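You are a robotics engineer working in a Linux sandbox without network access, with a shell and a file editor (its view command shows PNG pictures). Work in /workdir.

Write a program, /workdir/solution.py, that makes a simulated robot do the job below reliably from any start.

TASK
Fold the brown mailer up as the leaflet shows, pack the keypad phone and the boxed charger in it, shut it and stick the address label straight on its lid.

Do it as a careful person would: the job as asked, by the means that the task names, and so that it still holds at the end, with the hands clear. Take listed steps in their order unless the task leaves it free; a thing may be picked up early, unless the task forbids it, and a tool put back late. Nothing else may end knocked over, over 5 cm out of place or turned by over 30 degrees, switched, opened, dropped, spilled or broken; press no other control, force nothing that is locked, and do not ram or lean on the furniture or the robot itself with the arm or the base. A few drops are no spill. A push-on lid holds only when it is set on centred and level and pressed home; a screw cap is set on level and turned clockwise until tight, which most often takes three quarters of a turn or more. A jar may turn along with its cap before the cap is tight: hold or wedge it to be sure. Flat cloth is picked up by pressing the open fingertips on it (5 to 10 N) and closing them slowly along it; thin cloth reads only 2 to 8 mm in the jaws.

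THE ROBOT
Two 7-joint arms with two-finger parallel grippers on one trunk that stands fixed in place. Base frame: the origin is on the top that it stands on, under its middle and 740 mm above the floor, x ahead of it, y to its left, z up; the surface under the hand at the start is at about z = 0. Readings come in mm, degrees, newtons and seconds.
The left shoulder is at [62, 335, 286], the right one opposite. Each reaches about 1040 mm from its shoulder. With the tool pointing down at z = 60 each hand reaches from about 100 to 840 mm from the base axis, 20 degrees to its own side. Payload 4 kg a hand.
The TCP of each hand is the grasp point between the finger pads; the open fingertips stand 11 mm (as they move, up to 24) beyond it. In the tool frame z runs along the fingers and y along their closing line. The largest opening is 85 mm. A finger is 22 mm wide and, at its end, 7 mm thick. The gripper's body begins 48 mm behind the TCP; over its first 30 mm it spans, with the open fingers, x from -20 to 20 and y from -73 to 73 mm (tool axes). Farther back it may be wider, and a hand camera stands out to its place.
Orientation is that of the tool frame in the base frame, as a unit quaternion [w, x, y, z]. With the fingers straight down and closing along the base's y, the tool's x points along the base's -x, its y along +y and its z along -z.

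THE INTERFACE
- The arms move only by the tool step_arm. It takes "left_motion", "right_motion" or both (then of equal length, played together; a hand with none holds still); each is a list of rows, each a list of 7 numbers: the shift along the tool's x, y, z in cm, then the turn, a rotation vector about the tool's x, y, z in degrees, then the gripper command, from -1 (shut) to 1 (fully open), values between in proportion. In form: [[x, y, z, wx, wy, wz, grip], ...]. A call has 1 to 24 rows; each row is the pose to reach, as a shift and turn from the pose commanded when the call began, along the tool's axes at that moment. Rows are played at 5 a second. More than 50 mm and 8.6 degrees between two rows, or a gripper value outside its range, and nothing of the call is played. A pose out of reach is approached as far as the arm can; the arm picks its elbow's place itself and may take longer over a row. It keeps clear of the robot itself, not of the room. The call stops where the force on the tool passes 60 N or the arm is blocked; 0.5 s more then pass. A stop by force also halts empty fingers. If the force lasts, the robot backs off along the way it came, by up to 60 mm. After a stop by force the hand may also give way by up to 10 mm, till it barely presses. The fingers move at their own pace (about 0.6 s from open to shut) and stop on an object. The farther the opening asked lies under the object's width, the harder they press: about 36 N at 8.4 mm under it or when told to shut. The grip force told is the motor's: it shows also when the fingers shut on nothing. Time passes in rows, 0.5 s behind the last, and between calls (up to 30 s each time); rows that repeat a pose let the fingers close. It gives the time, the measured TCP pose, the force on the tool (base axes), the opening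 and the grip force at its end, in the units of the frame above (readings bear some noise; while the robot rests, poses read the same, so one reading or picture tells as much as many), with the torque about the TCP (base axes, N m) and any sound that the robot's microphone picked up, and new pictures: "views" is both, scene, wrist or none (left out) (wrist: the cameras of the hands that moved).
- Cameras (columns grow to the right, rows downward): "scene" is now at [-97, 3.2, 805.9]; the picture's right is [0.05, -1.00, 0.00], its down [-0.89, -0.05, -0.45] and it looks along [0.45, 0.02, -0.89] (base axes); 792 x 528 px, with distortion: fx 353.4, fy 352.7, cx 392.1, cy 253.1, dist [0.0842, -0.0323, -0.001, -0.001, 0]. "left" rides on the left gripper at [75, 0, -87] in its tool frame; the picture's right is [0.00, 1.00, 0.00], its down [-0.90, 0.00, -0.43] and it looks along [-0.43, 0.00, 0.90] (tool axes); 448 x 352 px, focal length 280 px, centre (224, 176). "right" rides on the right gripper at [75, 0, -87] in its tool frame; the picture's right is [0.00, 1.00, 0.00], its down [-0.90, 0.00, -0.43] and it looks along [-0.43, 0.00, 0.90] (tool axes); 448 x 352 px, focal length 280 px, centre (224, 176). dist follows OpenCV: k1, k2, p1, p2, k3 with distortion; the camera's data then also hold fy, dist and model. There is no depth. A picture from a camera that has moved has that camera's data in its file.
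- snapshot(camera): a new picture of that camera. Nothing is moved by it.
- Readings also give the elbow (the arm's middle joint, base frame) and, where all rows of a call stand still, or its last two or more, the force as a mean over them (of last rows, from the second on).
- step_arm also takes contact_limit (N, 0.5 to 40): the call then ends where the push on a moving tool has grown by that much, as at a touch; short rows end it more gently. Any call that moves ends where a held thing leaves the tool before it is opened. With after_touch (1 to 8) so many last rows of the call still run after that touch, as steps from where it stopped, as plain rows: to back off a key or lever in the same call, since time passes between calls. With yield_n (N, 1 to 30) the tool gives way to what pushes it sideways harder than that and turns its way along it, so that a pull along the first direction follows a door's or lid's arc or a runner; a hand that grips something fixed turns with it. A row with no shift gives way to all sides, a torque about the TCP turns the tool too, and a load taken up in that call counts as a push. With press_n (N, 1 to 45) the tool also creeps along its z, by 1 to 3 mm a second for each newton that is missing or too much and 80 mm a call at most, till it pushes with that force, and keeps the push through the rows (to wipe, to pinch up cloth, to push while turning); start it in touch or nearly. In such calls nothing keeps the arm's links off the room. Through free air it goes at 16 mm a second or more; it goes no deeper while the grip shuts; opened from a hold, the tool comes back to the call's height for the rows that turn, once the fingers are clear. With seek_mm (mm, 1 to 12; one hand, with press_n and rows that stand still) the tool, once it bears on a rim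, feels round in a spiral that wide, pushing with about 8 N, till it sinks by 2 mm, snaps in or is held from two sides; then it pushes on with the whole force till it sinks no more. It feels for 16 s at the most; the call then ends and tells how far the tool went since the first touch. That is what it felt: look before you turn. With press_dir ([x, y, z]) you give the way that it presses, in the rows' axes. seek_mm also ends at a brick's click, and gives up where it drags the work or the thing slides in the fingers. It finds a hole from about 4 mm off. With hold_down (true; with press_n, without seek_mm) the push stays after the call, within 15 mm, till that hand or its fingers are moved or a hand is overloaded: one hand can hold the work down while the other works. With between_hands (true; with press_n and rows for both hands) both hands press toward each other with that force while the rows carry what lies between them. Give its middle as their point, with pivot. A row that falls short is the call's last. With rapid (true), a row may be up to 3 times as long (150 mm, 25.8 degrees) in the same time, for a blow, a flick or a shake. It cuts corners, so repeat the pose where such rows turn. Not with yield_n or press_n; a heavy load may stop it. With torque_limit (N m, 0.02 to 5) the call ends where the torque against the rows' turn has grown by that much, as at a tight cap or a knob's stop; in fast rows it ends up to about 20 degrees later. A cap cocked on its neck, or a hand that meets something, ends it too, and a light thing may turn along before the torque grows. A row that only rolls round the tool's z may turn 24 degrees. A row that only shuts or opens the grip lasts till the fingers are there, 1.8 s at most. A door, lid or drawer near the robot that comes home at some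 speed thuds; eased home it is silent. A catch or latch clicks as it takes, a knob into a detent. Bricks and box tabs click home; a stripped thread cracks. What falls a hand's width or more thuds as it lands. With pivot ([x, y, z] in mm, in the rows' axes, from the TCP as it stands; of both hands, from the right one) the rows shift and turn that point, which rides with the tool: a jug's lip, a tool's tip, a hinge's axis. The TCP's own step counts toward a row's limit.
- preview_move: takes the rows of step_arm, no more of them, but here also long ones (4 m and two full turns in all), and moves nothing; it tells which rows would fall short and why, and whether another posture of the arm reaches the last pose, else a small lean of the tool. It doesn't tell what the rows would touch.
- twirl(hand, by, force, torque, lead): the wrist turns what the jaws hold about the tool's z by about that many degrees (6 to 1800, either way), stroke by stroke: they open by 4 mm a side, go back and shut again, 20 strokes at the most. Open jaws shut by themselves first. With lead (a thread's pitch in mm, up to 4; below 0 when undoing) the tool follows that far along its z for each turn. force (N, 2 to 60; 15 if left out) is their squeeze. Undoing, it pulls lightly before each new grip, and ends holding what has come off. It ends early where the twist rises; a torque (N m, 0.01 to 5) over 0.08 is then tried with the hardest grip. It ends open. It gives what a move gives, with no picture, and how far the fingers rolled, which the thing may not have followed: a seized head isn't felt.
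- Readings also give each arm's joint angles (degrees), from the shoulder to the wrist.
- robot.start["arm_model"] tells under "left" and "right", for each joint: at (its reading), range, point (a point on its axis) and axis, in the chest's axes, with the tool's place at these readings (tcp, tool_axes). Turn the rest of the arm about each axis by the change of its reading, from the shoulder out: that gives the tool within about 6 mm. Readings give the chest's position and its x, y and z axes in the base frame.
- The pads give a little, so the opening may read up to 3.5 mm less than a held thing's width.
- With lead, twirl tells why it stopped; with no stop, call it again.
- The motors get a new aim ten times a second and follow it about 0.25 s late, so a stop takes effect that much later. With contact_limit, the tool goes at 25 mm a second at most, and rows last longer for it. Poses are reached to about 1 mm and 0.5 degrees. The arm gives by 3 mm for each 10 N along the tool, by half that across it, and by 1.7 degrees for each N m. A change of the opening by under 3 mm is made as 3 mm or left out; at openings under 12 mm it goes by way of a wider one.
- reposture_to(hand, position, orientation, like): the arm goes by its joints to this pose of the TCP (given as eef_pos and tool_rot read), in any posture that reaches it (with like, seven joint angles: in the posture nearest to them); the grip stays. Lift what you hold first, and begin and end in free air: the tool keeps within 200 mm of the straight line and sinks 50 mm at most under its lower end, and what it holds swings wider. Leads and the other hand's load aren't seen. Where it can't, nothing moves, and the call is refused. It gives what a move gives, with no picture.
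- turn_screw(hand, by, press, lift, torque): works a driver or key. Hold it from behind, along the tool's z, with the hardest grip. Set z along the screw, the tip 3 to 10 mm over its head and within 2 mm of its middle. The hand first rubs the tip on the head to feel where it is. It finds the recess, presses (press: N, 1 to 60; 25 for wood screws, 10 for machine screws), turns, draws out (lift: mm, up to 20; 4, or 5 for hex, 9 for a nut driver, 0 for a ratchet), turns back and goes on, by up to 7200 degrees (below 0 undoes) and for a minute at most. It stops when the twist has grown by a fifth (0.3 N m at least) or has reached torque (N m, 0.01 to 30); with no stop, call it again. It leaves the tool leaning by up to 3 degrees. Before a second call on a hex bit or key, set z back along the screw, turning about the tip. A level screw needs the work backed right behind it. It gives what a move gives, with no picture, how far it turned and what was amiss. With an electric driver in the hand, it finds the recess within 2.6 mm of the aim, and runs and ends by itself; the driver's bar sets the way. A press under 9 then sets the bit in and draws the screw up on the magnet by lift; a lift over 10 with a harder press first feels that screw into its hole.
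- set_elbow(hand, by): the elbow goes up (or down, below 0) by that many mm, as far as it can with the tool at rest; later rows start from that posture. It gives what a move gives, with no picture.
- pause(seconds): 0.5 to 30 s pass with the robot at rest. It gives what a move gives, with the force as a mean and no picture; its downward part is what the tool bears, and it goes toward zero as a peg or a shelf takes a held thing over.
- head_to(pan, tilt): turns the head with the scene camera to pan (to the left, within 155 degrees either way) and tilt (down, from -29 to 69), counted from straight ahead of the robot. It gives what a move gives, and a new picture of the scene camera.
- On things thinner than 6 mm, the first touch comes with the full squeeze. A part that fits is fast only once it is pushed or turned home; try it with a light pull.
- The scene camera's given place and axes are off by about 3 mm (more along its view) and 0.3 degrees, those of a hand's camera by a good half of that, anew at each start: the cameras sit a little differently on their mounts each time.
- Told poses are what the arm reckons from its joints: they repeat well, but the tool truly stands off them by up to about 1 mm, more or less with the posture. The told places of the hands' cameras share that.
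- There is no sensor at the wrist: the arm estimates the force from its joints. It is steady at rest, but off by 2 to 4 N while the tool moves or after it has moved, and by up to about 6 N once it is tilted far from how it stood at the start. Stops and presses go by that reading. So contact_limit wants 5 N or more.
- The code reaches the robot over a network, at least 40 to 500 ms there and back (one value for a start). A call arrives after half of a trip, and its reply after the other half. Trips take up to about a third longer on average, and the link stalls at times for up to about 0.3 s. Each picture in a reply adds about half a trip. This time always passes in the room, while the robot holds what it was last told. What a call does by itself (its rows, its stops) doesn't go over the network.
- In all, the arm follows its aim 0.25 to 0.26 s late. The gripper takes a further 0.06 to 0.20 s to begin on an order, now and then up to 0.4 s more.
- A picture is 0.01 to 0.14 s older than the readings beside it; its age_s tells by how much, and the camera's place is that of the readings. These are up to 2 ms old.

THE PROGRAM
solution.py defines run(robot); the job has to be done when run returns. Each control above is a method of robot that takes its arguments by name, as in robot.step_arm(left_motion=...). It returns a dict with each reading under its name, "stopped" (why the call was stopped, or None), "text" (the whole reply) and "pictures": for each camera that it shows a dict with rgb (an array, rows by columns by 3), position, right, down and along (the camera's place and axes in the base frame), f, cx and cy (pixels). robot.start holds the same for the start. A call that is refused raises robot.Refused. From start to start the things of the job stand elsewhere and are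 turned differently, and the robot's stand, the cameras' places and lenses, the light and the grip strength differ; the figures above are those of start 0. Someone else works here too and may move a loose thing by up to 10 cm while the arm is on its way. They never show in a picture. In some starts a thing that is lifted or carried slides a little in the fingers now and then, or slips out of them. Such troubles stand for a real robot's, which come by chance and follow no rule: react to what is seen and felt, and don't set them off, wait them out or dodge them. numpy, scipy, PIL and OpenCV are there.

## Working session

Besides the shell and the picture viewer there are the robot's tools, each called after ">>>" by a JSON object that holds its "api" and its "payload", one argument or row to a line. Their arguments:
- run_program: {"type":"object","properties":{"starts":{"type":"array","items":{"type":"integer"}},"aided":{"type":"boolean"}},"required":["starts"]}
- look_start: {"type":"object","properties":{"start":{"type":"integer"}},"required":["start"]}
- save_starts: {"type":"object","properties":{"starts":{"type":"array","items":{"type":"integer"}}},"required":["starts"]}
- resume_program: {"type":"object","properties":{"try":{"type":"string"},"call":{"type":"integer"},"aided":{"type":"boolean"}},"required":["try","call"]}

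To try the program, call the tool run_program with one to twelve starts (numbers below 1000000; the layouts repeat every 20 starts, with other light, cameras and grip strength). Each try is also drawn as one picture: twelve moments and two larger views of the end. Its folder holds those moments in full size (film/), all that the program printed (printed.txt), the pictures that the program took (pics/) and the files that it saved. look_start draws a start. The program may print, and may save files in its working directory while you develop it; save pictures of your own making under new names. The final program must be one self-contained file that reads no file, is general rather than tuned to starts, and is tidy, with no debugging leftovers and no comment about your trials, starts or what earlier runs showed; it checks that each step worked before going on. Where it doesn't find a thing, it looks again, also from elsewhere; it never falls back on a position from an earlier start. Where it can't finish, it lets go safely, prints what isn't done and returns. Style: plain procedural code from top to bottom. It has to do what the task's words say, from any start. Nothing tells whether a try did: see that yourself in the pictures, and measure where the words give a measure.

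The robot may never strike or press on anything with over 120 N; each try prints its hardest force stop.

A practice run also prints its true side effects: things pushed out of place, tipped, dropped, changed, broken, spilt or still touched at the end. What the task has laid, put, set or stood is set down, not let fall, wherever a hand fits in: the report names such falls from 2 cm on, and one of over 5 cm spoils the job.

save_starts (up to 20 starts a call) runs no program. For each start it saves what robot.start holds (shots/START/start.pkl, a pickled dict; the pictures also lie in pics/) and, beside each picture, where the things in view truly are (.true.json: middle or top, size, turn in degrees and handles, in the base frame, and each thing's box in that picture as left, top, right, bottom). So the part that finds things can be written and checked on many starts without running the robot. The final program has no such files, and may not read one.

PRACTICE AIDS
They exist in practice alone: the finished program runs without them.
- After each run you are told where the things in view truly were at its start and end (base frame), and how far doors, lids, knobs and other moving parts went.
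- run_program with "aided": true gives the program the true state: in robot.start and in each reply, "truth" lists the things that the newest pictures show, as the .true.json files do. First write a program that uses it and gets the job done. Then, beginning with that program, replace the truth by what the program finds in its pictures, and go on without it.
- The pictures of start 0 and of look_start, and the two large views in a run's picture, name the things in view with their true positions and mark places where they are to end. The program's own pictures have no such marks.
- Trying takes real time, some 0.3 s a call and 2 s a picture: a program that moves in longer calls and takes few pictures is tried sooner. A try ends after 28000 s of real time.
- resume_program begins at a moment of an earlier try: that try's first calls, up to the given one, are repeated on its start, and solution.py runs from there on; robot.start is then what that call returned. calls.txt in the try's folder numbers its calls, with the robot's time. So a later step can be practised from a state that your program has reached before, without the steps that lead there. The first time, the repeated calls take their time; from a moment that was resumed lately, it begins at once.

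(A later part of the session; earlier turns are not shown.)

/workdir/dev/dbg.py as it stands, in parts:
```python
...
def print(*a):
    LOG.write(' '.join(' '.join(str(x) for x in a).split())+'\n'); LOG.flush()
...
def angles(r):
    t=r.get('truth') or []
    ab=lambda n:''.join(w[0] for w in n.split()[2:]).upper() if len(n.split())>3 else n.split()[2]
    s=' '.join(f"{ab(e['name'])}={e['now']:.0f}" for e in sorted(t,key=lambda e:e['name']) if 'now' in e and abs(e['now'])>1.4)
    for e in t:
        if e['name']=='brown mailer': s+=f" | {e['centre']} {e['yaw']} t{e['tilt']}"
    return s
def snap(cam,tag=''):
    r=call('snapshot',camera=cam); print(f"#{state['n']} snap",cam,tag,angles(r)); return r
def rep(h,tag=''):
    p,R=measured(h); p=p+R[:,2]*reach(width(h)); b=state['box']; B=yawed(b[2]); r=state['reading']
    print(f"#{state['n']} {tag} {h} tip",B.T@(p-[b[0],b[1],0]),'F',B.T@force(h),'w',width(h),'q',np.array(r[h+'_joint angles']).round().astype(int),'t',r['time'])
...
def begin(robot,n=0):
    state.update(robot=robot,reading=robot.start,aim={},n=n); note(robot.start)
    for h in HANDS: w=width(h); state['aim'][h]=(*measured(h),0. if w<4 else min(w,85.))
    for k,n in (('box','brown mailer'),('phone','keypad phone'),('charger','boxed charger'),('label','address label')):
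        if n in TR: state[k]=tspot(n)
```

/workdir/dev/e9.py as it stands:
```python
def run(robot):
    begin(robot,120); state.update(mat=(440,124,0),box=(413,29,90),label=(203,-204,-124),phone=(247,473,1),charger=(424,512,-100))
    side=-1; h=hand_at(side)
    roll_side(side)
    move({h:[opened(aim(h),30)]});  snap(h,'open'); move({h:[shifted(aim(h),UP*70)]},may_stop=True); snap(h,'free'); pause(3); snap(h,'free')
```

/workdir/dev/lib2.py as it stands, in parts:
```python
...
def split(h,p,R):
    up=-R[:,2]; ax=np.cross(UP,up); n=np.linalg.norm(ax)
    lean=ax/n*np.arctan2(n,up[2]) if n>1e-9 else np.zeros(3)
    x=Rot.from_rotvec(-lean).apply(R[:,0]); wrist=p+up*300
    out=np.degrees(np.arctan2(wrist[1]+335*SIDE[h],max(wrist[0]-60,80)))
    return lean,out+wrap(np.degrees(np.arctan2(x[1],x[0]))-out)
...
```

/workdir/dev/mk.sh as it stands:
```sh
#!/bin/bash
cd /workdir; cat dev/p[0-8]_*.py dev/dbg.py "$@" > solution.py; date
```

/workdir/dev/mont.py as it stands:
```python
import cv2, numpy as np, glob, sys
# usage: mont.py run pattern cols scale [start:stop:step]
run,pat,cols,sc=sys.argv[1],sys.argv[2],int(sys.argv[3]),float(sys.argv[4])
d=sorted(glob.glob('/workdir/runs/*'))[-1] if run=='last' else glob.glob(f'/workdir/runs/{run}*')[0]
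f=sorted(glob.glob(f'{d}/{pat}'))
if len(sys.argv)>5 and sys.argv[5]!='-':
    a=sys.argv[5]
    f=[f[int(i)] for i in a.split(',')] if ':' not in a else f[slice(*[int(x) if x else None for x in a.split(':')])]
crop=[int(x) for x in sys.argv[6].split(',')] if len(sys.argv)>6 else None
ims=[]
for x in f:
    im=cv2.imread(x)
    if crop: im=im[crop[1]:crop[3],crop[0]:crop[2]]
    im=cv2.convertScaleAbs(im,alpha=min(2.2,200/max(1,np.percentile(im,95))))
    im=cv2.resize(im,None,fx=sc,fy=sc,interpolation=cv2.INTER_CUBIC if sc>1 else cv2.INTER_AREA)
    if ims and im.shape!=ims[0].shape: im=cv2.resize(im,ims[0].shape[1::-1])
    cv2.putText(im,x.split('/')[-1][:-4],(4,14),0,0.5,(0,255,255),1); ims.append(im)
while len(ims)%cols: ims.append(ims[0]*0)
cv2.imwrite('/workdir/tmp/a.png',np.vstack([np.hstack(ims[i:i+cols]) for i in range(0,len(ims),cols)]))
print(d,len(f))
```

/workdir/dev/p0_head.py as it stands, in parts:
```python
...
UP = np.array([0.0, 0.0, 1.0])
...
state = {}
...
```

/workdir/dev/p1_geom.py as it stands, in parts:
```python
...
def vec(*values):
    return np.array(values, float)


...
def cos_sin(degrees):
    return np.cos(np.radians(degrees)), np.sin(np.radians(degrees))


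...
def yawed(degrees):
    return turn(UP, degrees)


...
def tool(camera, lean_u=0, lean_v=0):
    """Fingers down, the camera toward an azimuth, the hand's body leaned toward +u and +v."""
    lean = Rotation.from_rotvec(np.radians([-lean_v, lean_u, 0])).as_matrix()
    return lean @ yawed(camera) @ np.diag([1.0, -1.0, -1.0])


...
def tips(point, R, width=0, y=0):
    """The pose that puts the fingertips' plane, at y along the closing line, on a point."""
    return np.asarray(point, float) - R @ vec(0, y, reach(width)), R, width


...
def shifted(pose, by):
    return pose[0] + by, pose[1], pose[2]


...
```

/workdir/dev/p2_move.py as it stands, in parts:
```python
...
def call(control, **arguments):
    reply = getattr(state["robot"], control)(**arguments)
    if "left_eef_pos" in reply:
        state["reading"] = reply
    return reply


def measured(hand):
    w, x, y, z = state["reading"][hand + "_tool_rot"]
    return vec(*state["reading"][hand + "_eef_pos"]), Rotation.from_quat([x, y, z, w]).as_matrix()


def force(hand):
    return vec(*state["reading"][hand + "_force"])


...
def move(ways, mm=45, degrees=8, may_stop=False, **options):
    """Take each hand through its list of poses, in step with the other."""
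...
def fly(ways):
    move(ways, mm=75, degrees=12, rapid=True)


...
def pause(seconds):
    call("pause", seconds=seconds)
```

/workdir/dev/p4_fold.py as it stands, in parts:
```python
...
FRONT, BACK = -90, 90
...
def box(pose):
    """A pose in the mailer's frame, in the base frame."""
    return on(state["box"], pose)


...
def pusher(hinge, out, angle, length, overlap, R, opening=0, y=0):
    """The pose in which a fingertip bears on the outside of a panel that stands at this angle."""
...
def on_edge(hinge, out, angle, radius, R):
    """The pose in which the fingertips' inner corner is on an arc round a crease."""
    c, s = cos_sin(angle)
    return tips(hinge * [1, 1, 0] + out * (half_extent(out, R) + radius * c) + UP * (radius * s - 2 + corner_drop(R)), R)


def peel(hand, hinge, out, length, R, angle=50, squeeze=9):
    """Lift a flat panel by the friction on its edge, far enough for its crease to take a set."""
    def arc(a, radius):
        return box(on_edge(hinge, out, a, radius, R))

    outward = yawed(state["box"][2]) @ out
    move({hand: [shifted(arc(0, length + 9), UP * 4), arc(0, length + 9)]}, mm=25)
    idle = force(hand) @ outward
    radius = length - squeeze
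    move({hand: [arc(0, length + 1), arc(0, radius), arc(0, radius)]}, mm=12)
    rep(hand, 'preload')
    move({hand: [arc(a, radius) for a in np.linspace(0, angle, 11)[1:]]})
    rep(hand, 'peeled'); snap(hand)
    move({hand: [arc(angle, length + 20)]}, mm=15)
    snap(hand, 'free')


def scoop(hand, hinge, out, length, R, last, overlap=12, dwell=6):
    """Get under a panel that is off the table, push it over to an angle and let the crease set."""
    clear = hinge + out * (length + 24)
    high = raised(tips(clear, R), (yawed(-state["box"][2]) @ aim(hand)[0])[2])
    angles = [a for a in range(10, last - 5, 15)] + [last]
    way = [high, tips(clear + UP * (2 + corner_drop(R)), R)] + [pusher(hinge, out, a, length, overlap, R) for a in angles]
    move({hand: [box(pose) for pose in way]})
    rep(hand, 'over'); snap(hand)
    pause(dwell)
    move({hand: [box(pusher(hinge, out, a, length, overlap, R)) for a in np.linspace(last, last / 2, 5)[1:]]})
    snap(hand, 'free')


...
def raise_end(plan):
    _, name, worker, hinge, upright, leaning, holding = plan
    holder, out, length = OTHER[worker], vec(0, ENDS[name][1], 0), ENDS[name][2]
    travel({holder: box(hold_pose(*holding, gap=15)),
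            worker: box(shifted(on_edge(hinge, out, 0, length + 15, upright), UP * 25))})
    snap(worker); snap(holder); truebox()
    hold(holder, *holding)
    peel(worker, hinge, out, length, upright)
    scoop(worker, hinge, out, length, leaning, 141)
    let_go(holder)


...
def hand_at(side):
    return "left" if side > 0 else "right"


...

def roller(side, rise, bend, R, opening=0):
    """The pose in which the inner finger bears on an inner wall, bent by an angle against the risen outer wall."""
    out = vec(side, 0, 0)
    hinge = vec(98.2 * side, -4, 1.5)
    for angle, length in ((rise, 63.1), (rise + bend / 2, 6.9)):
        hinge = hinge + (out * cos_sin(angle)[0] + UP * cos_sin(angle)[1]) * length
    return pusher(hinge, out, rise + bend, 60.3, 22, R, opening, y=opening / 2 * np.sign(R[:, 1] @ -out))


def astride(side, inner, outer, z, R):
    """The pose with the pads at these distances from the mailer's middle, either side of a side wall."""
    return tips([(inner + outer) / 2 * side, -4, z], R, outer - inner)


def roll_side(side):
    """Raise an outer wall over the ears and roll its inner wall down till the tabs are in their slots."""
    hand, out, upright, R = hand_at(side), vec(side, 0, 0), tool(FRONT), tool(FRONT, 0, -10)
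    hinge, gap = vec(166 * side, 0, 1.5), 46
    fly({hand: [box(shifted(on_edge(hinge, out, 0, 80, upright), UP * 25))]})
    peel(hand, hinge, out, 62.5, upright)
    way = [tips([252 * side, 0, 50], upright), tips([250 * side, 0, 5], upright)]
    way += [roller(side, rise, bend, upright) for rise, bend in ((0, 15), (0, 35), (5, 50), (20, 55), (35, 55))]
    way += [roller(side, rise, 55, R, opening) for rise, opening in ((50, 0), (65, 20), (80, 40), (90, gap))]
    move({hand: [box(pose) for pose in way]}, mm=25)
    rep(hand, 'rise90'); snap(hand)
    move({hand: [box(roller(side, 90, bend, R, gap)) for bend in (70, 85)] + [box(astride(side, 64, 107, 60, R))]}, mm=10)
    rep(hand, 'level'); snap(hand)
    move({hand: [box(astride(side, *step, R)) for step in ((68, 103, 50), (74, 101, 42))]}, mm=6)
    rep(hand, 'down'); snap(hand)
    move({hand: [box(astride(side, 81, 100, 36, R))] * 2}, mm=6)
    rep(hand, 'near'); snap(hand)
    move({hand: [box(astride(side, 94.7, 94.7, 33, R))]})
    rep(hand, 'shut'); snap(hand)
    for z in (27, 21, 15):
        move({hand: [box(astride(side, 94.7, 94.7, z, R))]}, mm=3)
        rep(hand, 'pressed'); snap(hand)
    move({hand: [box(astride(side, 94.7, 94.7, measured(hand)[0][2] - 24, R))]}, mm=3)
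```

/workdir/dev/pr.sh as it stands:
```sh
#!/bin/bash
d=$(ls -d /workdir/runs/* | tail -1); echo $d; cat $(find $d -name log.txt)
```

```bash
cd /workdir && dev/pr.sh
```

```text
/workdir/runs/021_start19
#123 preload right tip [-233.5 -0.6 0.1] F [-14.3 -0.9 6.2] w 0.0 q [ 12 38 -10 120 17 24 -37] t 213.0
#124 peeled right tip [-214.7 -0.1 42.9] F [-15.3 0.3 11.3] w 0.0 q [ 13 32 -13 117 14 32 -37] t 215.5
#125 snap right BW=71 FW=75 LBE=89 LIW=41 LWT=5 | [413.0, 29.0, 2.0] 90.0 t0
#127 snap right free BW=71 FW=75 LBE=89 LFE=90 LIW=15 | [413.0, 29.0, 2.0] 90.0 t0
#128 rise90 right tip [-89.9 -4. 99.1] F [-1.5 -1.1 -0.4] w 46.5 q [ 21 38 -19 92 6 59 -40] t 220.6
#129 snap right BW=71 FW=74 LBE=101 LFE=104 LIW=38 LOW=94 LWT=10 | [413.0, 29.0, 2.0] 90.0 t0
#130 level right tip [-84.5 -3.9 61. ] F [ 0.8 -0.4 1.7] w 43.8 q [ 22 42 -18 94 7 54 -41] t 222.5
#131 snap right BW=71 FW=74 LBE=90 LFE=91 LIW=96 LOW=90 LWT=14 | [413.0, 29.0, 2.0] 90.0 t0
#132 down right tip [-85.8 -4.3 45.7] F [ 2.2 -0.6 6.7] w 27.3 q [ 22 43 -17 95 7 52 -40] t 224.0
#133 snap right BW=71 FW=74 LBE=90 LFE=90 LIW=125 LOW=90 LWT=14 | [413.0, 29.0, 2.0] 90.0 t0
#134 near right tip [-87.4 -4.2 44.1] F [ 0.9 2.2 15.9] w 24.8 q [ 22 43 -17 95 7 52 -40] t 225.7
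#135 snap right BW=71 FW=75 LBE=90 LFE=90 LIW=121 LOW=90 LWT=24 | [413.0, 29.0, 2.0] 90.0 t0
#136 shut right tip [-88.3 -4.2 43.9] F [ 5.8 2.6 18.9] w 23.1 q [ 22 43 -18 95 7 51 -40] t 227.1
#137 snap right BW=71 FW=75 LBE=89 LFE=89 LIW=119 LOW=90 LWT=28 | [413.0, 29.0, 2.0] 90.0 t0
#138 pressed right tip [-89.1 -4.2 42.7] F [ 2.4 5.1 29.2] w 22.4 q [ 22 43 -18 96 7 51 -39] t 228.7
#139 snap right BW=71 FW=75 LBE=89 LFE=90 LIW=118 LOW=90 LWT=33 | [413.0, 29.0, 2.0] 90.0 t0
#140 pressed right tip [-89.5 -4.4 41.9] F [-1.1 8. 41. ] w 21.7 q [ 22 43 -18 96 7 50 -39] t 229.8
#141 snap right BW=71 FW=75 LBE=89 LFE=90 LIW=117 LOW=90 LWT=36 | [413.0, 29.0, 2.0] 90.0 t0
#142 pressed right tip [-89.7 -4.7 41. ] F [-3.3 10.5 51.4] w 20.6 q [ 21 43 -18 96 7 50 -39] t 230.8
#143 snap right BW=71 FW=75 LBE=89 LFE=90 LIW=116 LOW=90 LWT=39 | [413.0, 29.0, 1.0] 90.0 t0
#146 snap right open BW=72 FW=76 LBE=89 LFE=89 LIW=112 LOW=89 LWT=33 | [413.0, 29.0, 2.0] 90.0 t0
#148 snap right free BW=72 FW=76 LBE=87 LFE=89 LIW=68 LOW=49 LWT=20 | [414.0, 29.0, 2.0] 90.0 t0
#150 snap right free BW=72 FW=76 LBE=87 LFE=89 LIW=68 LOW=49 LWT=20 | [414.0, 29.0, 2.0] 90.0 t0
```

```bash
cd /workdir && python3 dev/mont.py last 'pics/*_right.png' 4 0.8 2:14
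```

```text
/workdir/runs/021_start19 12
```

View /workdir/tmp/a.png

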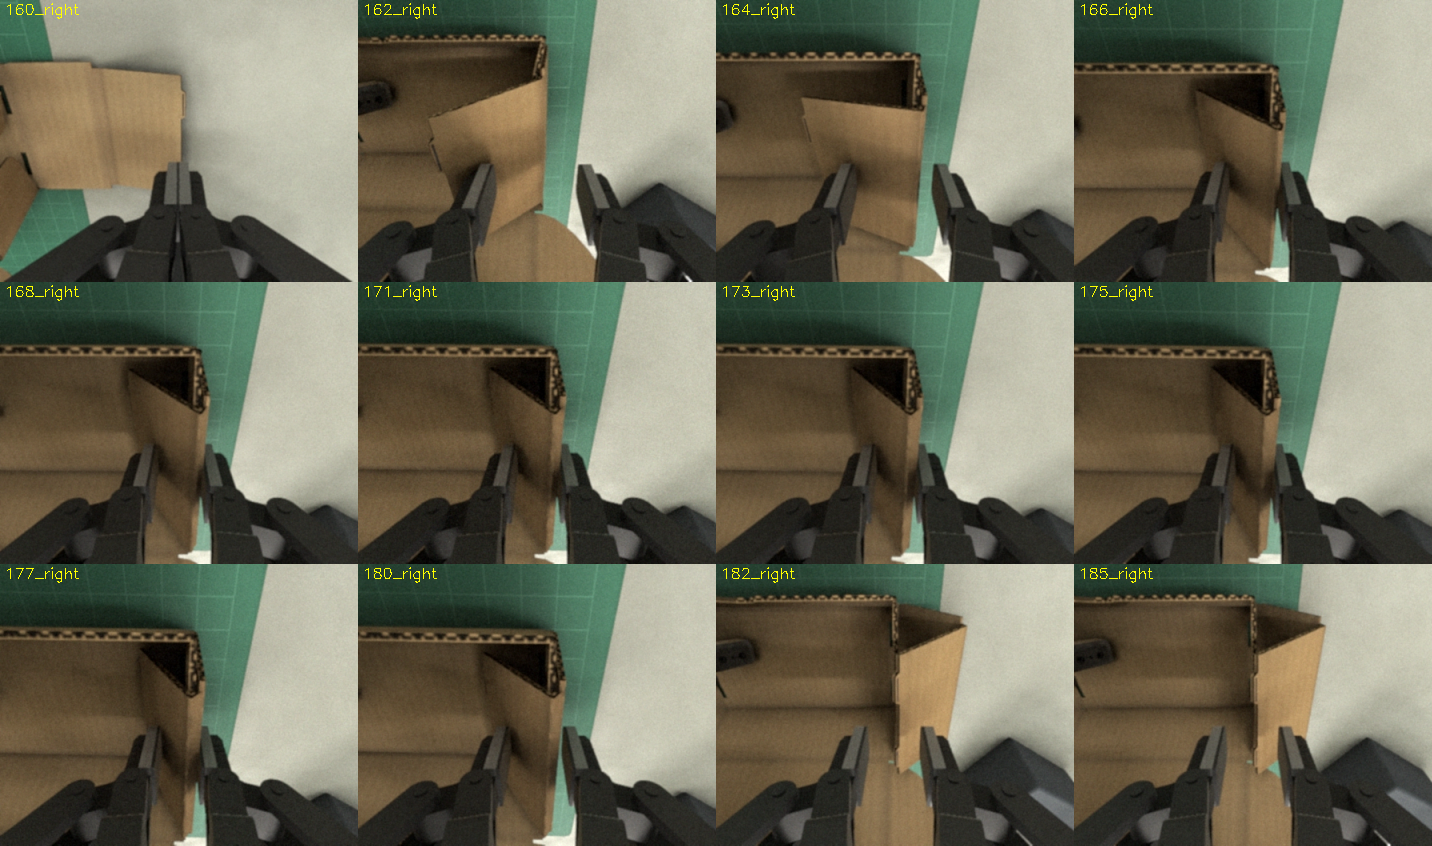

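```bash
cd /workdir && python3 - <<'EOF'
s=open('/workdir/dev/p4_fold.py').read()
i=s.index("def roller(")
s=s[:i]+'''def roller(side, rise, bend, R, opening=0):
    """The pose in which the inner finger bears on an inner wall, bent by an angle against the risen outer wall."""
    out = vec(side, 0, 0)
    hinge = vec(98.2 * side, -4, 1.5) + (out * cos_sin(rise)[0] + UP * cos_sin(rise)[1]) * 63.1
    return pusher(hinge, out, rise + bend, 67.2, 20, R, opening, y=opening / 2 * np.sign(R[:, 1] @ -out))


def astride(side, inner, outer, z, R):
    """The pose with the pads at these distances from the mailer's middle, either side of a side wall."""
    return tips([(inner + outer) / 2 * side, -4, z], R, outer - inner)


def roll_side(side):
    """Raise an outer wall over the ears and roll its inner wall down till the tabs are in their slots."""
    hand, out, upright, R = hand_at(side), vec(side, 0, 0), tool(FRONT), tool(FRONT, 0, -10)
    hinge, gap = vec(98.2 * side, 0, 1.5), 54
    fly({hand: [box(shifted(on_edge(hinge, out, 0, 148, upright), UP * 25))]})
    peel(hand, hinge, out, 130.3, upright, 40, 6)
    way = [tips([256 * side, 0, 80], upright), tips([254 * side, 0, 6], upright)]
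    way += [roller(side, rise, 5, upright) for rise in (8, 20, 35, 50)]
    move({hand: [box(pose) for pose in way]}, mm=25)
    rep(hand, 'rise50'); snap(hand)
    way = [roller(side, rise, bend, R, opening) for rise, bend, opening in ((65, 5, 0), (80, 10, 20), (90, 10, 40), (90, 30, gap), (90, 50, gap))]
    move({hand: [box(pose) for pose in way]}, mm=25)
    rep(hand, 'bend50'); snap(hand)
    move({hand: [box(roller(side, 90, bend, R, gap)) for bend in (70, 85)]}, mm=10)
    rep(hand, 'level'); snap(hand)
    move({hand: [box(astride(side, *step, R)) for step in ((59, 108, 60), (61, 104, 48))]}, mm=6)
    rep(hand, 'down'); snap(hand)
    move({hand: [box(astride(side, *step, R)) for step in ((67, 102, 39), (74, 101, 33))]}, mm=6)
    rep(hand, 'down'); snap(hand)
    move({hand: [box(astride(side, 82, 100, 30, R))] * 2}, mm=6)
    rep(hand, 'near'); snap(hand)
    move({hand: [box(astride(side, 94.7, 94.7, 29, R))]})
    rep(hand, 'shut'); snap(hand)
    for z in (23, 17):
        move({hand: [box(astride(side, 94.7, 94.7, z, R))]}, mm=3)
        rep(hand, 'pressed'); snap(hand)
    move({hand: [box(astride(side, 94.7, 94.7, measured(hand)[0][2] - 24, R))]}, mm=3)
'''
open('/workdir/dev/p4_fold.py','w').write(s)
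EOF
dev/mk.sh dev/e9.py
```

```text
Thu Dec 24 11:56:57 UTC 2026
```

>>> {"api": "resume_program", "payload": {
  "try": "020_start19",
  "call": 121,
  "aided": true
}}

```text
start 19: the program ran to its end; ended at 239 s after 32 calls; force stops 0; side effects: post box is still touched; picture: runs/022_start19/film.png
truly, at the start (base frame, mm): brown mailer middle [315.0, 219.0, 2.0], turned 65.0 degrees; keypad phone middle [247.0, 473.0, 8.0], turned 1.0 degrees; brown mailer inside top [311.0, 220.0, 3.0], turned 65.0 degrees; boxed charger middle [424.0, 512.0, 12.0], turned -100.0 degrees; address label middle [203.0, -204.0, 75.0], turned -124.0 degrees; brown mailer front wall middle [392.0, 182.0, 2.0], turned to 0.0 degrees (shut 90.0, open 0.0); brown mailer left front ear middle [340.0, 75.0, 2.0], turned to -0.0 degrees (shut 90.0, open 0.0); brown mailer left outer wall middle [259.0, 101.0, 2.0], turned to -0.0 degrees (shut 90.0, open 0.0); leaflet middle [632.0, 484.0, 133.0], turned -91.0 degrees; brown mailer right front ear middle [442.0, 290.0, 2.0], turned to -0.0 degrees (shut 90.0, open 0.0); brown mailer right inner wall middle [400.0, 398.0, 2.0], turned to 0.0 degrees (shut 90.0, open 0.0); brown mailer left wall top middle [244.0, 70.0, 2.0], turned to 0.0 degrees (shut 90.0, open 0.0); brown mailer right wall top middle [385.0, 368.0, 2.0], turned to 0.0 degrees (shut 90.0, open 0.0); brown mailer left inner wall middle [229.0, 39.0, 2.0], turned to 0.0 degrees (shut 90.0, open 0.0); brown mailer right outer wall middle [371.0, 336.0, 2.0], turned to -0.0 degrees (shut 90.0, open 0.0); brown mailer right back ear middle [290.0, 362.0, 2.0], turned to 0.0 degrees (shut 90.0, open 0.0)
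truly, at the end (base frame, mm): brown mailer middle [414.0, 28.0, 2.0], turned 90.0 degrees; keypad phone middle [247.0, 473.0, 8.0], turned 1.0 degrees; brown mailer inside top [410.0, 28.0, 3.0], turned 90.0 degrees; boxed charger middle [424.0, 512.0, 12.0], turned -100.0 degrees; address label middle [203.0, -204.0, 75.0], turned -124.0 degrees; brown mailer front wall middle [473.0, 29.0, 32.0], turned to 79.6 degrees (shut 90.0, open 0.0); brown mailer right front ear middle [472.0, 148.0, 31.0], turned to -0.9 degrees (shut 90.0, open 0.0); brown mailer right outer wall middle [413.0, 158.0, 2.0], turned to 0.1 degrees (shut 90.0, open 0.0); brown mailer left front ear middle [450.0, -66.0, 35.0], turned to 90.4 degrees (shut 90.0, open 0.0); brown mailer left back ear middle [373.0, -68.0, 38.0], turned to 87.0 degrees (shut 90.0, open 0.0); brown mailer left lid wing middle [323.0, -82.0, 111.0], turned to 0.6 degrees (shut 90.0, open 0.0); brown mailer back wall middle [349.0, 28.0, 31.0], turned to 70.6 degrees (shut 90.0, open 0.0); brown mailer right back ear middle [348.0, 147.0, 30.0], turned to -0.9 degrees (shut 90.0, open 0.0); brown mailer right wall top middle [412.0, 193.0, 2.0], turned to -0.7 degrees (shut 90.0, open 0.0); brown mailer left outer wall middle [414.0, -102.0, 2.0], turned to 0.3 degrees (shut 90.0, open 0.0); brown mailer lid middle [322.0, 28.0, 111.0], turned to 1.2 degrees (shut 90.0, open 0.0)
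truly, parts that move: brown mailer front wall turns from 90 (shut) to 0 (open) degrees: 0 at the start, 0 to 79.9 on the way, 79.6 at the end; brown mailer left front ear turns from 90 (shut) to 0 (open) degrees: -0 at the start, -0 to 92.1 on the way, 90.4 at the end; brown mailer left outer wall turns from 90 (shut) to 0 (open) degrees: -0 at the start, -0 to 0.3 on the way, 0.3 at the end; brown mailer right front ear turns from 90 (shut) to 0 (open) degrees: -0 at the start, -0.9 to -0 on the way, -0.9 at the end; brown mailer right inner wall turns from 90 (shut) to 0 (open) degrees: 0 at the start, 0 to 0.6 on the way, 0.6 at the end; brown mailer left wall top turns from 90 (shut) to 0 (open) degrees: 0 at the start, 0 to 2.4 on the way, 2.4 at the end; brown mailer right wall top turns from 90 (shut) to 0 (open) degrees: 0 at the start, -0.7 to 0 on the way, -0.7 at the end; brown mailer left inner wall turns from 90 (shut) to 0 (open) degrees: 0 at the start, -1.6 to 0 on the way, -1.5 at the end
```

```bash
cd /workdir && dev/pr.sh
```

```text
/workdir/runs/022_start19
#123 preload right tip [-234. -0.4 0.3] F [-10.4 -1.2 5.8] w 0.0 q [ 12 38 -11 120 17 24 -36] t 213.1
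#124 peeled right tip [-199.1 0.6 78.2] F [ 0.2 0.9 -0.2] w 0.0 q [ 12 28 -16 114 12 38 -36] t 215.7
#125 snap right BW=71 FW=75 LBE=89 LIW=-2 LWT=2 | [413.0, 29.0, 2.0] 90.0 t0
#127 snap right free BW=71 FW=75 LIW=-2 LWT=2 | [413.0, 29.0, 2.0] 90.0 t0
#128 rise50 right tip [-184. -3.8 84.8] F [-0.2 0.2 -0.9] w 0.0 q [ 14 29 -16 112 12 40 -37] t 219.8
#129 snap right BW=71 FW=75 LFE=90 LIW=-2 LWT=2 | [413.0, 29.0, 2.0] 90.0 t0
#130 bend50 right tip [-93.1 -4.2 100.8] F [ 0.9 -0.6 -1.1] w 54.9 q [ 21 38 -18 93 6 59 -40] t 221.9
#131 snap right BW=71 FW=75 LBE=89 LFE=90 | [413.0, 29.0, 2.0] 90.0 t0
#132 level right tip [-78.5 -3.2 73.3] F [ 1. 0. -0.1] w 54.9 q [ 23 41 -18 93 6 56 -41] t 223.3
#133 snap right BW=71 FW=75 LBE=89 LFE=90 LWT=2 | [413.0, 29.0, 2.0] 90.0 t0
#134 down right tip [-82.7 -3.9 48.7] F [-0.6 0.1 0.3] w 42.7 q [ 23 43 -17 94 7 52 -41] t 225.5
#135 snap right BW=71 FW=75 LBE=89 LFE=90 LWT=2 | [413.0, 29.0, 2.0] 90.0 t0
#136 down right tip [-87.7 -4.3 33.5] F [0.2 0. 0.1] w 27.6 q [ 22 44 -17 95 7 50 -40] t 226.9
#137 snap right BW=71 FW=75 LBE=89 LFE=90 LWT=2 | [413.0, 29.0, 2.0] 90.0 t0
#138 near right tip [-91.2 -4.1 30.9] F [-0.4 -0.3 -1.1] w 17.5 q [ 22 44 -17 96 7 50 -40] t 228.0
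#139 snap right BW=71 FW=75 LBE=89 LFE=90 LWT=2 | [413.0, 29.0, 2.0] 90.0 t0
#140 shut right tip [-94.1 -3.5 29.9] F [1. 2.4 1.8] w 2.8 q [ 22 44 -16 96 8 50 -40] t 229.3
#141 snap right BW=71 FW=75 LBE=89 LFE=91 LWT=2 | [413.0, 29.0, 2.0] 90.0 t0
#142 pressed right tip [-93.7 -2.5 28.7] F [ 0.7 5.8 10.8] w 3.1 q [ 22 44 -16 96 8 49 -40] t 230.4
#143 snap right BW=71 FW=76 LBE=89 LFE=92 LWT=2 | [413.0, 29.0, 2.0] 90.0 t0
#144 pressed right tip [-93.3 -1.1 25.9] F [-0.1 8.8 17.9] w 3.1 q [ 22 44 -16 96 8 49 -40] t 231.5
#145 snap right BW=71 FW=80 LBE=89 LFE=92 LWT=2 | [413.0, 29.0, 2.0] 90.0 t0
#148 snap right open BW=71 FW=80 LBE=87 LFE=90 LIW=-2 LWT=2 | [413.0, 29.0, 2.0] 90.0 t0
#150 snap right free BW=71 FW=80 LBE=87 LFE=90 | [414.0, 29.0, 2.0] 90.0 t0
#152 snap right free BW=71 FW=80 LBE=87 LFE=90 | [414.0, 28.0, 2.0] 90.0 t0
```

```bash
cd /workdir && cat > dev/e8.py <<'EOF'
def trial(hand, side, R, squeeze, dz, step, hinge_u, tag=''):
    out=vec(side,0,0); hinge=vec(hinge_u*side,0,1.5); length=228.5-hinge_u
    angle=np.degrees(18/(length-squeeze))
    arc=lambda a,r: box(shifted(on_edge(hinge,out,a,r,R),UP*dz))
    outward=yawed(state['box'][2])@out
    move({hand:[shifted(arc(0,length+12),UP*6),arc(0,length+12),arc(0,length+1),arc(0,length-squeeze),arc(0,length-squeeze)]},mm=15)
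    f0=force(hand); p0=measured(hand)[0]
    move({hand:[arc(a,length-squeeze) for a in np.linspace(0,angle,round(18/step)+1)[1:]]},degrees=30)
    f1=force(hand); r=call('snapshot',camera=hand)
    print(tag,'hinge',hinge_u,'sq',squeeze,'dz',dz,'step',step,'z0',round(p0[2]-24,1),'F0',round(f0@outward,1),round(f0[2],1),'F1',round(f1@outward,1),round(f1[2],1),angles(r).split('|')[0][20:])
    move({hand:[arc(angle,length+15)]},mm=15)
def run(robot):
    begin(robot,121); state.update(mat=(440,124,0),box=(413,29,90),label=(203,-204,-124),phone=(247,473,1),charger=(424,512,-100))
    side=-1; h=hand_at(side)
    fly({h:[box(tips([245*side,0,40],tool(FRONT)))]})
    for hu,sq,dz,step in ((98.2,6,0,9),(98.2,6,0,4.5),(98.2,6,0,2),(98.2,6,1.5,9),(98.2,6,1.5,2),(166,6,0,9),(166,6,0,2),(98.2,4,1,2),(98.2,9,0,9),(98.2,9,0,2)):
        trial(h,side,tool(FRONT),sq,dz,step,hu)
EOF
dev/mk.sh dev/e8.py
```

```text
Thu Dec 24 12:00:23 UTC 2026
```

>>> {"api": "resume_program", "payload": {
  "try": "020_start19",
  "call": 121,
  "aided": true
}}

```text
start 19: the program ran to its end; ended at 256 s after 41 calls; force stops 0; side effects: post box is still touched; picture: runs/023_start19/film.png
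truly, at the start (base frame, mm): brown mailer middle [315.0, 219.0, 2.0], turned 65.0 degrees; keypad phone middle [247.0, 473.0, 8.0], turned 1.0 degrees; brown mailer inside top [311.0, 220.0, 3.0], turned 65.0 degrees; boxed charger middle [424.0, 512.0, 12.0], turned -100.0 degrees; address label middle [203.0, -204.0, 75.0], turned -124.0 degrees; brown mailer front wall middle [392.0, 182.0, 2.0], turned to 0.0 degrees (shut 90.0, open 0.0); brown mailer left front ear middle [340.0, 75.0, 2.0], turned to -0.0 degrees (shut 90.0, open 0.0); brown mailer left outer wall middle [259.0, 101.0, 2.0], turned to -0.0 degrees (shut 90.0, open 0.0); leaflet middle [632.0, 484.0, 133.0], turned -91.0 degrees; brown mailer right front ear middle [442.0, 290.0, 2.0], turned to -0.0 degrees (shut 90.0, open 0.0); brown mailer right inner wall middle [400.0, 398.0, 2.0], turned to 0.0 degrees (shut 90.0, open 0.0); brown mailer left wall top middle [244.0, 70.0, 2.0], turned to 0.0 degrees (shut 90.0, open 0.0); brown mailer right wall top middle [385.0, 368.0, 2.0], turned to 0.0 degrees (shut 90.0, open 0.0); brown mailer left inner wall middle [229.0, 39.0, 2.0], turned to 0.0 degrees (shut 90.0, open 0.0); brown mailer right outer wall middle [371.0, 336.0, 2.0], turned to -0.0 degrees (shut 90.0, open 0.0); brown mailer right back ear middle [290.0, 362.0, 2.0], turned to 0.0 degrees (shut 90.0, open 0.0)
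truly, at the end (base frame, mm): brown mailer middle [413.0, 30.0, 2.0], turned 90.0 degrees; keypad phone middle [247.0, 473.0, 8.0], turned 1.0 degrees; brown mailer inside top [409.0, 30.0, 3.0], turned 90.0 degrees; boxed charger middle [424.0, 512.0, 12.0], turned -100.0 degrees; address label middle [203.0, -204.0, 75.0], turned -124.0 degrees; brown mailer left inner wall middle [412.0, -170.0, 2.0], turned to 0.7 degrees (shut 90.0, open 0.0); brown mailer front wall middle [475.0, 29.0, 32.0], turned to 74.5 degrees (shut 90.0, open 0.0); brown mailer right front ear middle [476.0, 148.0, 30.0], turned to -0.8 degrees (shut 90.0, open 0.0); brown mailer right outer wall middle [414.0, 160.0, 2.0], turned to 0.1 degrees (shut 90.0, open 0.0); brown mailer left wall top middle [412.0, -135.0, 2.0], turned to 0.6 degrees (shut 90.0, open 0.0); brown mailer back wall middle [348.0, 30.0, 31.0], turned to 70.6 degrees (shut 90.0, open 0.0); brown mailer right back ear middle [349.0, 149.0, 30.0], turned to -0.9 degrees (shut 90.0, open 0.0); brown mailer right wall top middle [414.0, 194.0, 2.0], turned to -0.7 degrees (shut 90.0, open 0.0); brown mailer left outer wall middle [412.0, -100.0, 2.0], turned to 0.0 degrees (shut 90.0, open 0.0); brown mailer right inner wall middle [414.0, 229.0, 2.0], turned to 0.6 degrees (shut 90.0, open 0.0); brown mailer lid middle [322.0, 30.0, 111.0], turned to 1.2 degrees (shut 90.0, open 0.0)
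truly, parts that move: brown mailer front wall turns from 90 (shut) to 0 (open) degrees: 0 at the start, 0 to 74.6 on the way, 74.5 at the end; brown mailer left front ear turns from 90 (shut) to 0 (open) degrees: -0 at the start, -0 to 90.5 on the way, 90.5 at the end; brown mailer left outer wall turns from 90 (shut) to 0 (open) degrees: -0 at the start, -0 to 1.3 on the way, 0 at the end; brown mailer right front ear turns from 90 (shut) to 0 (open) degrees: -0 at the start, -0.9 to -0 on the way, -0.8 at the end; brown mailer right inner wall turns from 90 (shut) to 0 (open) degrees: 0 at the start, 0 to 0.6 on the way, 0.6 at the end; brown mailer left wall top turns from 90 (shut) to 0 (open) degrees: 0 at the start, 0 to 8.2 on the way, 0.6 at the end; brown mailer right wall top turns from 90 (shut) to 0 (open) degrees: 0 at the start, -0.7 to 0 on the way, -0.7 at the end; brown mailer left inner wall turns from 90 (shut) to 0 (open) degrees: 0 at the start, 0 to 8.5 on the way, 0.7 at the end
```

```bash
cd /workdir && dev/pr.sh
```

```text
/workdir/runs/023_start19
hinge 98.2 sq 6 dz 0 step 9 z0 0.0 F0 10.3 5.8 F1 8.6 0.3 FE=90 LIW=7 LWT=7
hinge 98.2 sq 6 dz 0 step 4.5 z0 -0.1 F0 11.4 6.3 F1 8.2 0.8 FE=90 LIW=8 LWT=8
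hinge 98.2 sq 6 dz 0 step 2 z0 -0.1 F0 11.5 6.8 F1 7.5 0.4 FE=90 LIW=8 LWT=8
hinge 98.2 sq 6 dz 1.5 step 9 z0 0.2 F0 11.8 3.9 F1 9.2 0.7 FE=90 LIW=8 LWT=8
hinge 98.2 sq 6 dz 1.5 step 2 z0 0.0 F0 11.7 3.9 F1 8.4 1.0 FE=90 LIW=8 LWT=8
hinge 166 sq 6 dz 0 step 9 z0 0.0 F0 11.3 7.0 F1 10.3 0.9 FE=90 LIW=8 LWT=7
hinge 166 sq 6 dz 0 step 2 z0 -0.2 F0 9.9 5.3 F1 10.2 0.5 FE=90 LIW=8 LWT=7
hinge 98.2 sq 4 dz 1 step 2 z0 0.0 F0 8.4 3.8 F1 7.6 -0.8 FE=90 LIW=6 LWT=6
hinge 98.2 sq 9 dz 0 step 9 z0 0.1 F0 15.4 5.5 F1 13.1 1.5 FE=90 LIW=8 LWT=7
hinge 98.2 sq 9 dz 0 step 2 z0 0.0 F0 14.2 6.3 F1 11.4 0.7 FE=90 LIW=8 LWT=7
```

```bash
cd /workdir && python3 - <<'EOF'
s=open('/workdir/dev/p4_fold.py').read()
i=s.index("def roller(")
s=s[:i]+'''def roller(side, rise, bend, overlap, R):
    """The pose in which the fingertips bear on an inner wall, bent by an angle against the risen outer wall."""
    out, hinge = vec(side, 0, 0), vec(98.2 * side, -4, 1.5)
    for angle, length in ((rise, 63.1), (rise + 10, 6.9)):
        hinge = hinge + (out * cos_sin(angle)[0] + UP * cos_sin(angle)[1]) * length
    return pusher(hinge, out, rise + bend, 60.3, overlap, R)


def astride(side, inner, outer, z, R):
    """The pose with the pads at these distances from the mailer's middle, either side of a side wall."""
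    return tips([(inner + outer) / 2 * side, -4, z], R, outer - inner)


def roll_side(side):
    """Raise an outer wall over the ears and roll its inner wall down till the tabs are in their slots."""
    hand, out, upright, R = hand_at(side), vec(side, 0, 0), tool(FRONT), tool(FRONT)
    hinge = vec(166 * side, 0, 1.5)
    fly({hand: [box(shifted(on_edge(hinge, out, 0, 80, upright), UP * 25))]})
    peel(hand, hinge, out, 62.5, upright)
    way = [tips([252 * side, 0, 50], upright), tips([250 * side, 0, 5], upright)]
    way += [roller(side, *step, upright) for step in ((0, 15, 16), (0, 35, 16), (5, 50, 16), (20, 55, 16), (35, 55, 18),
                                                      (50, 50, 22), (70, 40, 34), (88, 35, 44))]
    move({hand: [box(pose) for pose in way]}, mm=25)
    rep(hand, 'rise90'); snap(hand)
    move({hand: [box(astride(side, u, u, z, R)) for u, z in ((88, 80), (86, 72))]}, mm=6)
    rep(hand, 'over'); snap(hand)
    move({hand: [box(astride(side, u, u, z, R)) for u, z in ((90, 66), (92, 56))]}, mm=4)
    rep(hand, 'top'); snap(hand)
    pause(3)
    move({hand: [box(astride(side, *step, R)) for step in ((92, 92, 66), (80, 96, 68), (68, 104, 68), (60, 108, 66))]}, mm=6)
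    rep(hand, 'level'); snap(hand)
    move({hand: [box(astride(side, *step, R)) for step in ((59, 108, 58), (61, 104, 48))]}, mm=6)
    rep(hand, 'down'); snap(hand)
    move({hand: [box(astride(side, *step, R)) for step in ((67, 102, 39), (74, 101, 33))]}, mm=6)
    rep(hand, 'down'); snap(hand)
    move({hand: [box(astride(side, 82, 100, 30, R))] * 2}, mm=6)
    rep(hand, 'near'); snap(hand)
    move({hand: [box(astride(side, 94.7, 94.7, 29, R))]})
    rep(hand, 'shut'); snap(hand)
    for z in (22, 15):
        move({hand: [box(astride(side, 94.7, 94.7, z, R))]}, mm=4)
        rep(hand, 'pressed'); snap(hand)
    move({hand: [box(astride(side, 94.7, 94.7, measured(hand)[0][2] - 24, R))]}, mm=4)
'''
open('/workdir/dev/p4_fold.py','w').write(s)
EOF
dev/mk.sh dev/e9.py
```

```text
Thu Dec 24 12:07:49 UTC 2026
```

>>> {"api": "resume_program", "payload": {
  "try": "020_start19",
  "call": 121,
  "aided": true
}}

```text
start 19: the program crashed; ended at 232 s after 19 calls; force stops 1, the hardest at 66 N; side effects: post box is still touched; post box left inner is still touched; picture: runs/024_start19/film.png
truly, at the start (base frame, mm): brown mailer middle [315.0, 219.0, 2.0], turned 65.0 degrees; keypad phone middle [247.0, 473.0, 8.0], turned 1.0 degrees; brown mailer inside top [311.0, 220.0, 3.0], turned 65.0 degrees; boxed charger middle [424.0, 512.0, 12.0], turned -100.0 degrees; address label middle [203.0, -204.0, 75.0], turned -124.0 degrees; brown mailer front wall middle [392.0, 182.0, 2.0], turned to 0.0 degrees (shut 90.0, open 0.0); brown mailer left front ear middle [340.0, 75.0, 2.0], turned to -0.0 degrees (shut 90.0, open 0.0); brown mailer left outer wall middle [259.0, 101.0, 2.0], turned to -0.0 degrees (shut 90.0, open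 0.0); leaflet middle [632.0, 484.0, 133.0], turned -91.0 degrees; brown mailer right front ear middle [442.0, 290.0, 2.0], turned to -0.0 degrees (shut 90.0, open 0.0); brown mailer right inner wall middle [400.0, 398.0, 2.0], turned to 0.0 degrees (shut 90.0, open 0.0); brown mailer left wall top middle [244.0, 70.0, 2.0], turned to 0.0 degrees (shut 90.0, open 0.0); brown mailer right wall top middle [385.0, 368.0, 2.0], turned to 0.0 degrees (shut 90.0, open 0.0); brown mailer left inner wall middle [229.0, 39.0, 2.0], turned to 0.0 degrees (shut 90.0, open 0.0); brown mailer right outer wall middle [371.0, 336.0, 2.0], turned to -0.0 degrees (shut 90.0, open 0.0); brown mailer right back ear middle [290.0, 362.0, 2.0], turned to 0.0 degrees (shut 90.0, open 0.0)
truly, at the end (base frame, mm): brown mailer middle [413.0, 30.0, 2.0], turned 90.0 degrees; keypad phone middle [247.0, 473.0, 8.0], turned 1.0 degrees; brown mailer inside top [409.0, 30.0, 3.0], turned 90.0 degrees; boxed charger middle [424.0, 512.0, 12.0], turned -100.0 degrees; address label middle [203.0, -204.0, 75.0], turned -124.0 degrees; brown mailer left inner wall middle [414.0, -50.0, 66.0], turned to 67.6 degrees (shut 90.0, open 0.0); brown mailer left wall top middle [414.0, -83.0, 66.0], turned to 41.6 degrees (shut 90.0, open 0.0); brown mailer left outer wall middle [414.0, -77.0, 32.0], turned to 75.6 degrees (shut 90.0, open 0.0); brown mailer left front ear middle [450.0, -64.0, 36.0], turned to 93.6 degrees (shut 90.0, open 0.0); brown mailer front wall middle [473.0, 30.0, 32.0], turned to 79.2 degrees (shut 90.0, open 0.0); brown mailer left back ear middle [373.0, -62.0, 37.0], turned to 98.1 degrees (shut 90.0, open 0.0); brown mailer right front ear middle [473.0, 149.0, 31.0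], turned to -0.9 degrees (shut 90.0, open 0.0); brown mailer right outer wall middle [413.0, 160.0, 2.0], turned to 0.1 degrees (shut 90.0, open 0.0); brown mailer back wall middle [350.0, 29.0, 32.0], turned to 72.5 degrees (shut 90.0, open 0.0); brown mailer left lid wing middle [324.0, -81.0, 112.0], turned to 0.6 degrees (shut 90.0, open 0.0); brown mailer right back ear middle [349.0, 148.0, 30.0], turned to -0.9 degrees (shut 90.0, open 0.0)
truly, parts that move: brown mailer front wall turns from 90 (shut) to 0 (open) degrees: 0 at the start, 0 to 79.2 on the way, 79.2 at the end; brown mailer left front ear turns from 90 (shut) to 0 (open) degrees: -0 at the start, -0 to 94.6 on the way, 93.6 at the end; brown mailer left outer wall turns from 90 (shut) to 0 (open) degrees: -0 at the start, -0.1 to 75.6 on the way, 75.6 at the end; brown mailer right front ear turns from 90 (shut) to 0 (open) degrees: -0 at the start, -0.9 to -0 on the way, -0.9 at the end; brown mailer right inner wall turns from 90 (shut) to 0 (open) degrees: 0 at the start, 0 to 0.6 on the way, 0.6 at the end; brown mailer left wall top turns from 90 (shut) to 0 (open) degrees: 0 at the start, -0.5 to 41.6 on the way, 41.6 at the end; brown mailer right wall top turns from 90 (shut) to 0 (open) degrees: 0 at the start, -0.7 to 0 on the way, -0.7 at the end; brown mailer left inner wall turns from 90 (shut) to 0 (open) degrees: 0 at the start, 0 to 101.8 on the way, 67.6 at the end
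Traceback (most recent call last):
  File "solution.py", line 665, in run
    roll_side(side)
    ~~~~~~~~~^^^^^^
  File "solution.py", line 613, in roll_side
    move({hand: [box(astride(side, *step, R)) for step in ((67, 102, 39), (74, 101, 33))]}, mm=6)
    ~~~~^^^^^^^^^^^^^^^^^^^^^^^^^^^^^^^^^^^^^^^^^^^^^^^^^^^^^^^^^^^^^^^^^^^^^^^^^^^^^^^^^^^^^^^^^
  File "solution.py", line 221, in move
    raise Trouble(reply["stopped"] or "a pose was out of reach")
<run_path>.Trouble: stopped in row 4 (right hand): the force on the tool passed its limit at 66 N (the readings are from after the stop); the commanded pose is now the measured one
```

```bash
cd /workdir && dev/pr.sh
```

```text
/workdir/runs/024_start19
#123 preload right tip [-233.4 -0.1 0.2] F [-14.5 -1.4 9.3] w 0.0 q [ 12 38 -10 120 17 24 -37] t 213.8
#124 peeled right tip [-214.8 0.4 42.8] F [-15.3 0.5 11.7] w 0.0 q [ 13 32 -13 117 15 32 -37] t 216.4
#125 snap right BW=71 FW=75 LBE=89 LFE=90 LIW=40 LWT=5 | [413.0, 29.0, 2.0] 90.0 t0
#127 snap right free BW=71 FW=75 LBE=89 LFE=90 LIW=15 | [413.0, 29.0, 2.0] 90.0 t0
#128 rise90 right tip [-95.7 -3. 89.3] F [-2. -1.5 1.4] w 0.0 q [ 26 33 -15 103 12 46 -47] t 221.1
#129 snap right BW=71 FW=75 LBE=89 LFE=90 LIW=64 LOW=68 LWT=14 | [413.0, 29.0, 2.0] 90.0 t0
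#130 over right tip [-86. -3.3 72.7] F [-0.7 -0.3 1.7] w 0.0 q [ 27 35 -15 103 12 43 -48] t 222.5
#131 snap right BW=71 FW=75 LBE=89 LFE=90 LIW=91 LOW=70 LWT=13 | [413.0, 29.0, 2.0] 90.0 t0
#132 top right tip [-88.7 -3.5 68. ] F [ 2.4 4.9 23.8] w 0.0 q [ 27 35 -15 104 12 42 -48] t 224.2
#133 snap right BW=70 FW=75 LBE=88 LFE=90 LIW=100 LOW=68 LWT=11 | [413.0, 29.0, 2.0] 90.0 t0
#135 level right tip [-85. -3.6 69.2] F [-2.4 0.8 6.6] w 48.3 q [ 28 36 -14 103 12 43 -49] t 229.4
#136 snap right BW=70 FW=75 LBE=89 LFE=90 LIW=100 LOW=72 LWT=9 | [413.0, 29.0, 2.0] 90.0 t0
#137 down right tip [-85.1 -3.8 68.2] F [-8.5 9.5 41.7] w 44.1 q [ 30 36 -13 102 13 44 -50] t 230.9
#138 snap right BW=70 FW=75 LBE=93 LFE=90 LIW=97 LOW=73 LWT=13 | [413.0, 29.0, 2.0] 90.0 t0
#139 step_arm ['stopped in row 4 (right hand): the force on the tool passed its limit at 66 N (the readings are from after the stop); the commanded pose is now the measured one']
```

```bash
cd /workdir && python3 - <<'EOF'
s=open('/workdir/dev/p4_fold.py').read()
i=s.index("def peel("); j=s.index("def scoop(")
s=s[:i]+'''def peel(hand, hinge, out, length, R, arc):
    """Lift a flat panel by the friction on its edge, along an arc of (angle, squeeze), till a crease takes a set."""
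    def at(angle, squeeze):
        return box(on_edge(hinge, out, angle, length - squeeze, R))

    move({hand: [shifted(at(0, -9), UP * 4), at(0, -9)]}, mm=25)
    move({hand: [at(0, -1), at(*arc[0]), at(*arc[0])]}, mm=12)
    rep(hand, 'preload')
    move({hand: [at(*step) for step in arc[1:]]}, mm=7)
    rep(hand, 'peeled'); snap(hand)
    move({hand: [at(arc[-1][0], -20)]}, mm=15)
    snap(hand, 'free')


'''+s[j:]
s=s.replace("peel(worker, hinge, out, length, upright)","peel(worker, hinge, out, length, upright, [(angle, 9) for angle in range(0, 51, 5)])")
i=s.index("def roller(")
s=s[:i]+'''def roller(side, rise, bend, R, opening=0):
    """The pose in which the inner finger bears on an inner wall, bent by an angle against the risen outer wall."""
    out = vec(side, 0, 0)
    hinge = vec(98.2 * side, -4, 1.5) + (out * cos_sin(rise)[0] + UP * cos_sin(rise)[1]) * 63.1
    return pusher(hinge, out, rise + bend, 67, 20, R, opening, y=opening / 2 * np.sign(R[:, 1] @ -out))


def astride(side, inner, outer, z, R):
    """The pose with the pads at these distances from the mailer's middle, either side of a side wall."""
    return tips([(inner + outer) / 2 * side, -4, z], R, outer - inner)


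def roll_side(side):
    """Raise an outer wall over the ears and roll its inner wall down till the tabs are in their slots."""
    hand, out, upright, R = hand_at(side), vec(side, 0, 0), tool(FRONT), tool(FRONT, 0, -10)
    hinge, gap = vec(98.2 * side, 0, 1.5), 56
    fly({hand: [box(shifted(on_edge(hinge, out, 0, 148, upright), UP * 25))]})
    peel(hand, hinge, out, 130.3, upright, [(0, 7.5), (6, 7.5), (12, 7.5), (18, 8), (21, 11.5), (24, 15.5), (27, 20)])
    way = [tips([252 * side, 0, 50], upright), tips([250 * side, 0, 5], upright)]
    way += [roller(side, rise, bend, upright) for rise, bend in ((0, 15), (0, 35), (5, 50), (20, 55), (35, 55))]
    way += [roller(side, rise, 55, R, opening) for rise, opening in ((50, 0), (65, 20), (80, 40), (90, gap))]
    move({hand: [box(pose) for pose in way]}, mm=25)
    rep(hand, 'rise90'); snap(hand)
    move({hand: [box(roller(side, 90, bend, R, gap)) for bend in (70, 85)]}, mm=10)
    rep(hand, 'level'); snap(hand)
    move({hand: [box(astride(side, *step, R)) for step in ((56, 110, 60), (58, 104, 48))]}, mm=6)
    rep(hand, 'down'); snap(hand)
    move({hand: [box(astride(side, *step, R)) for step in ((65, 102, 39), (73, 101, 33))]}, mm=6)
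    rep(hand, 'down'); snap(hand)
    move({hand: [box(astride(side, 82, 100, 30, R))] * 2}, mm=6)
    rep(hand, 'near'); snap(hand)
    move({hand: [box(astride(side, 94.7, 94.7, 29, R))]})
    rep(hand, 'shut'); snap(hand)
    for z in (22, 15):
        move({hand: [box(astride(side, 94.7, 94.7, z, R))]}, mm=4)
        rep(hand, 'pressed'); snap(hand)
    move({hand: [box(astride(side, 94.7, 94.7, measured(hand)[0][2] - 24, R))]}, mm=4)
'''
open('/workdir/dev/p4_fold.py','w').write(s)
EOF
dev/mk.sh dev/e9.py
```

```text
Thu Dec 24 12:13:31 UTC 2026
```

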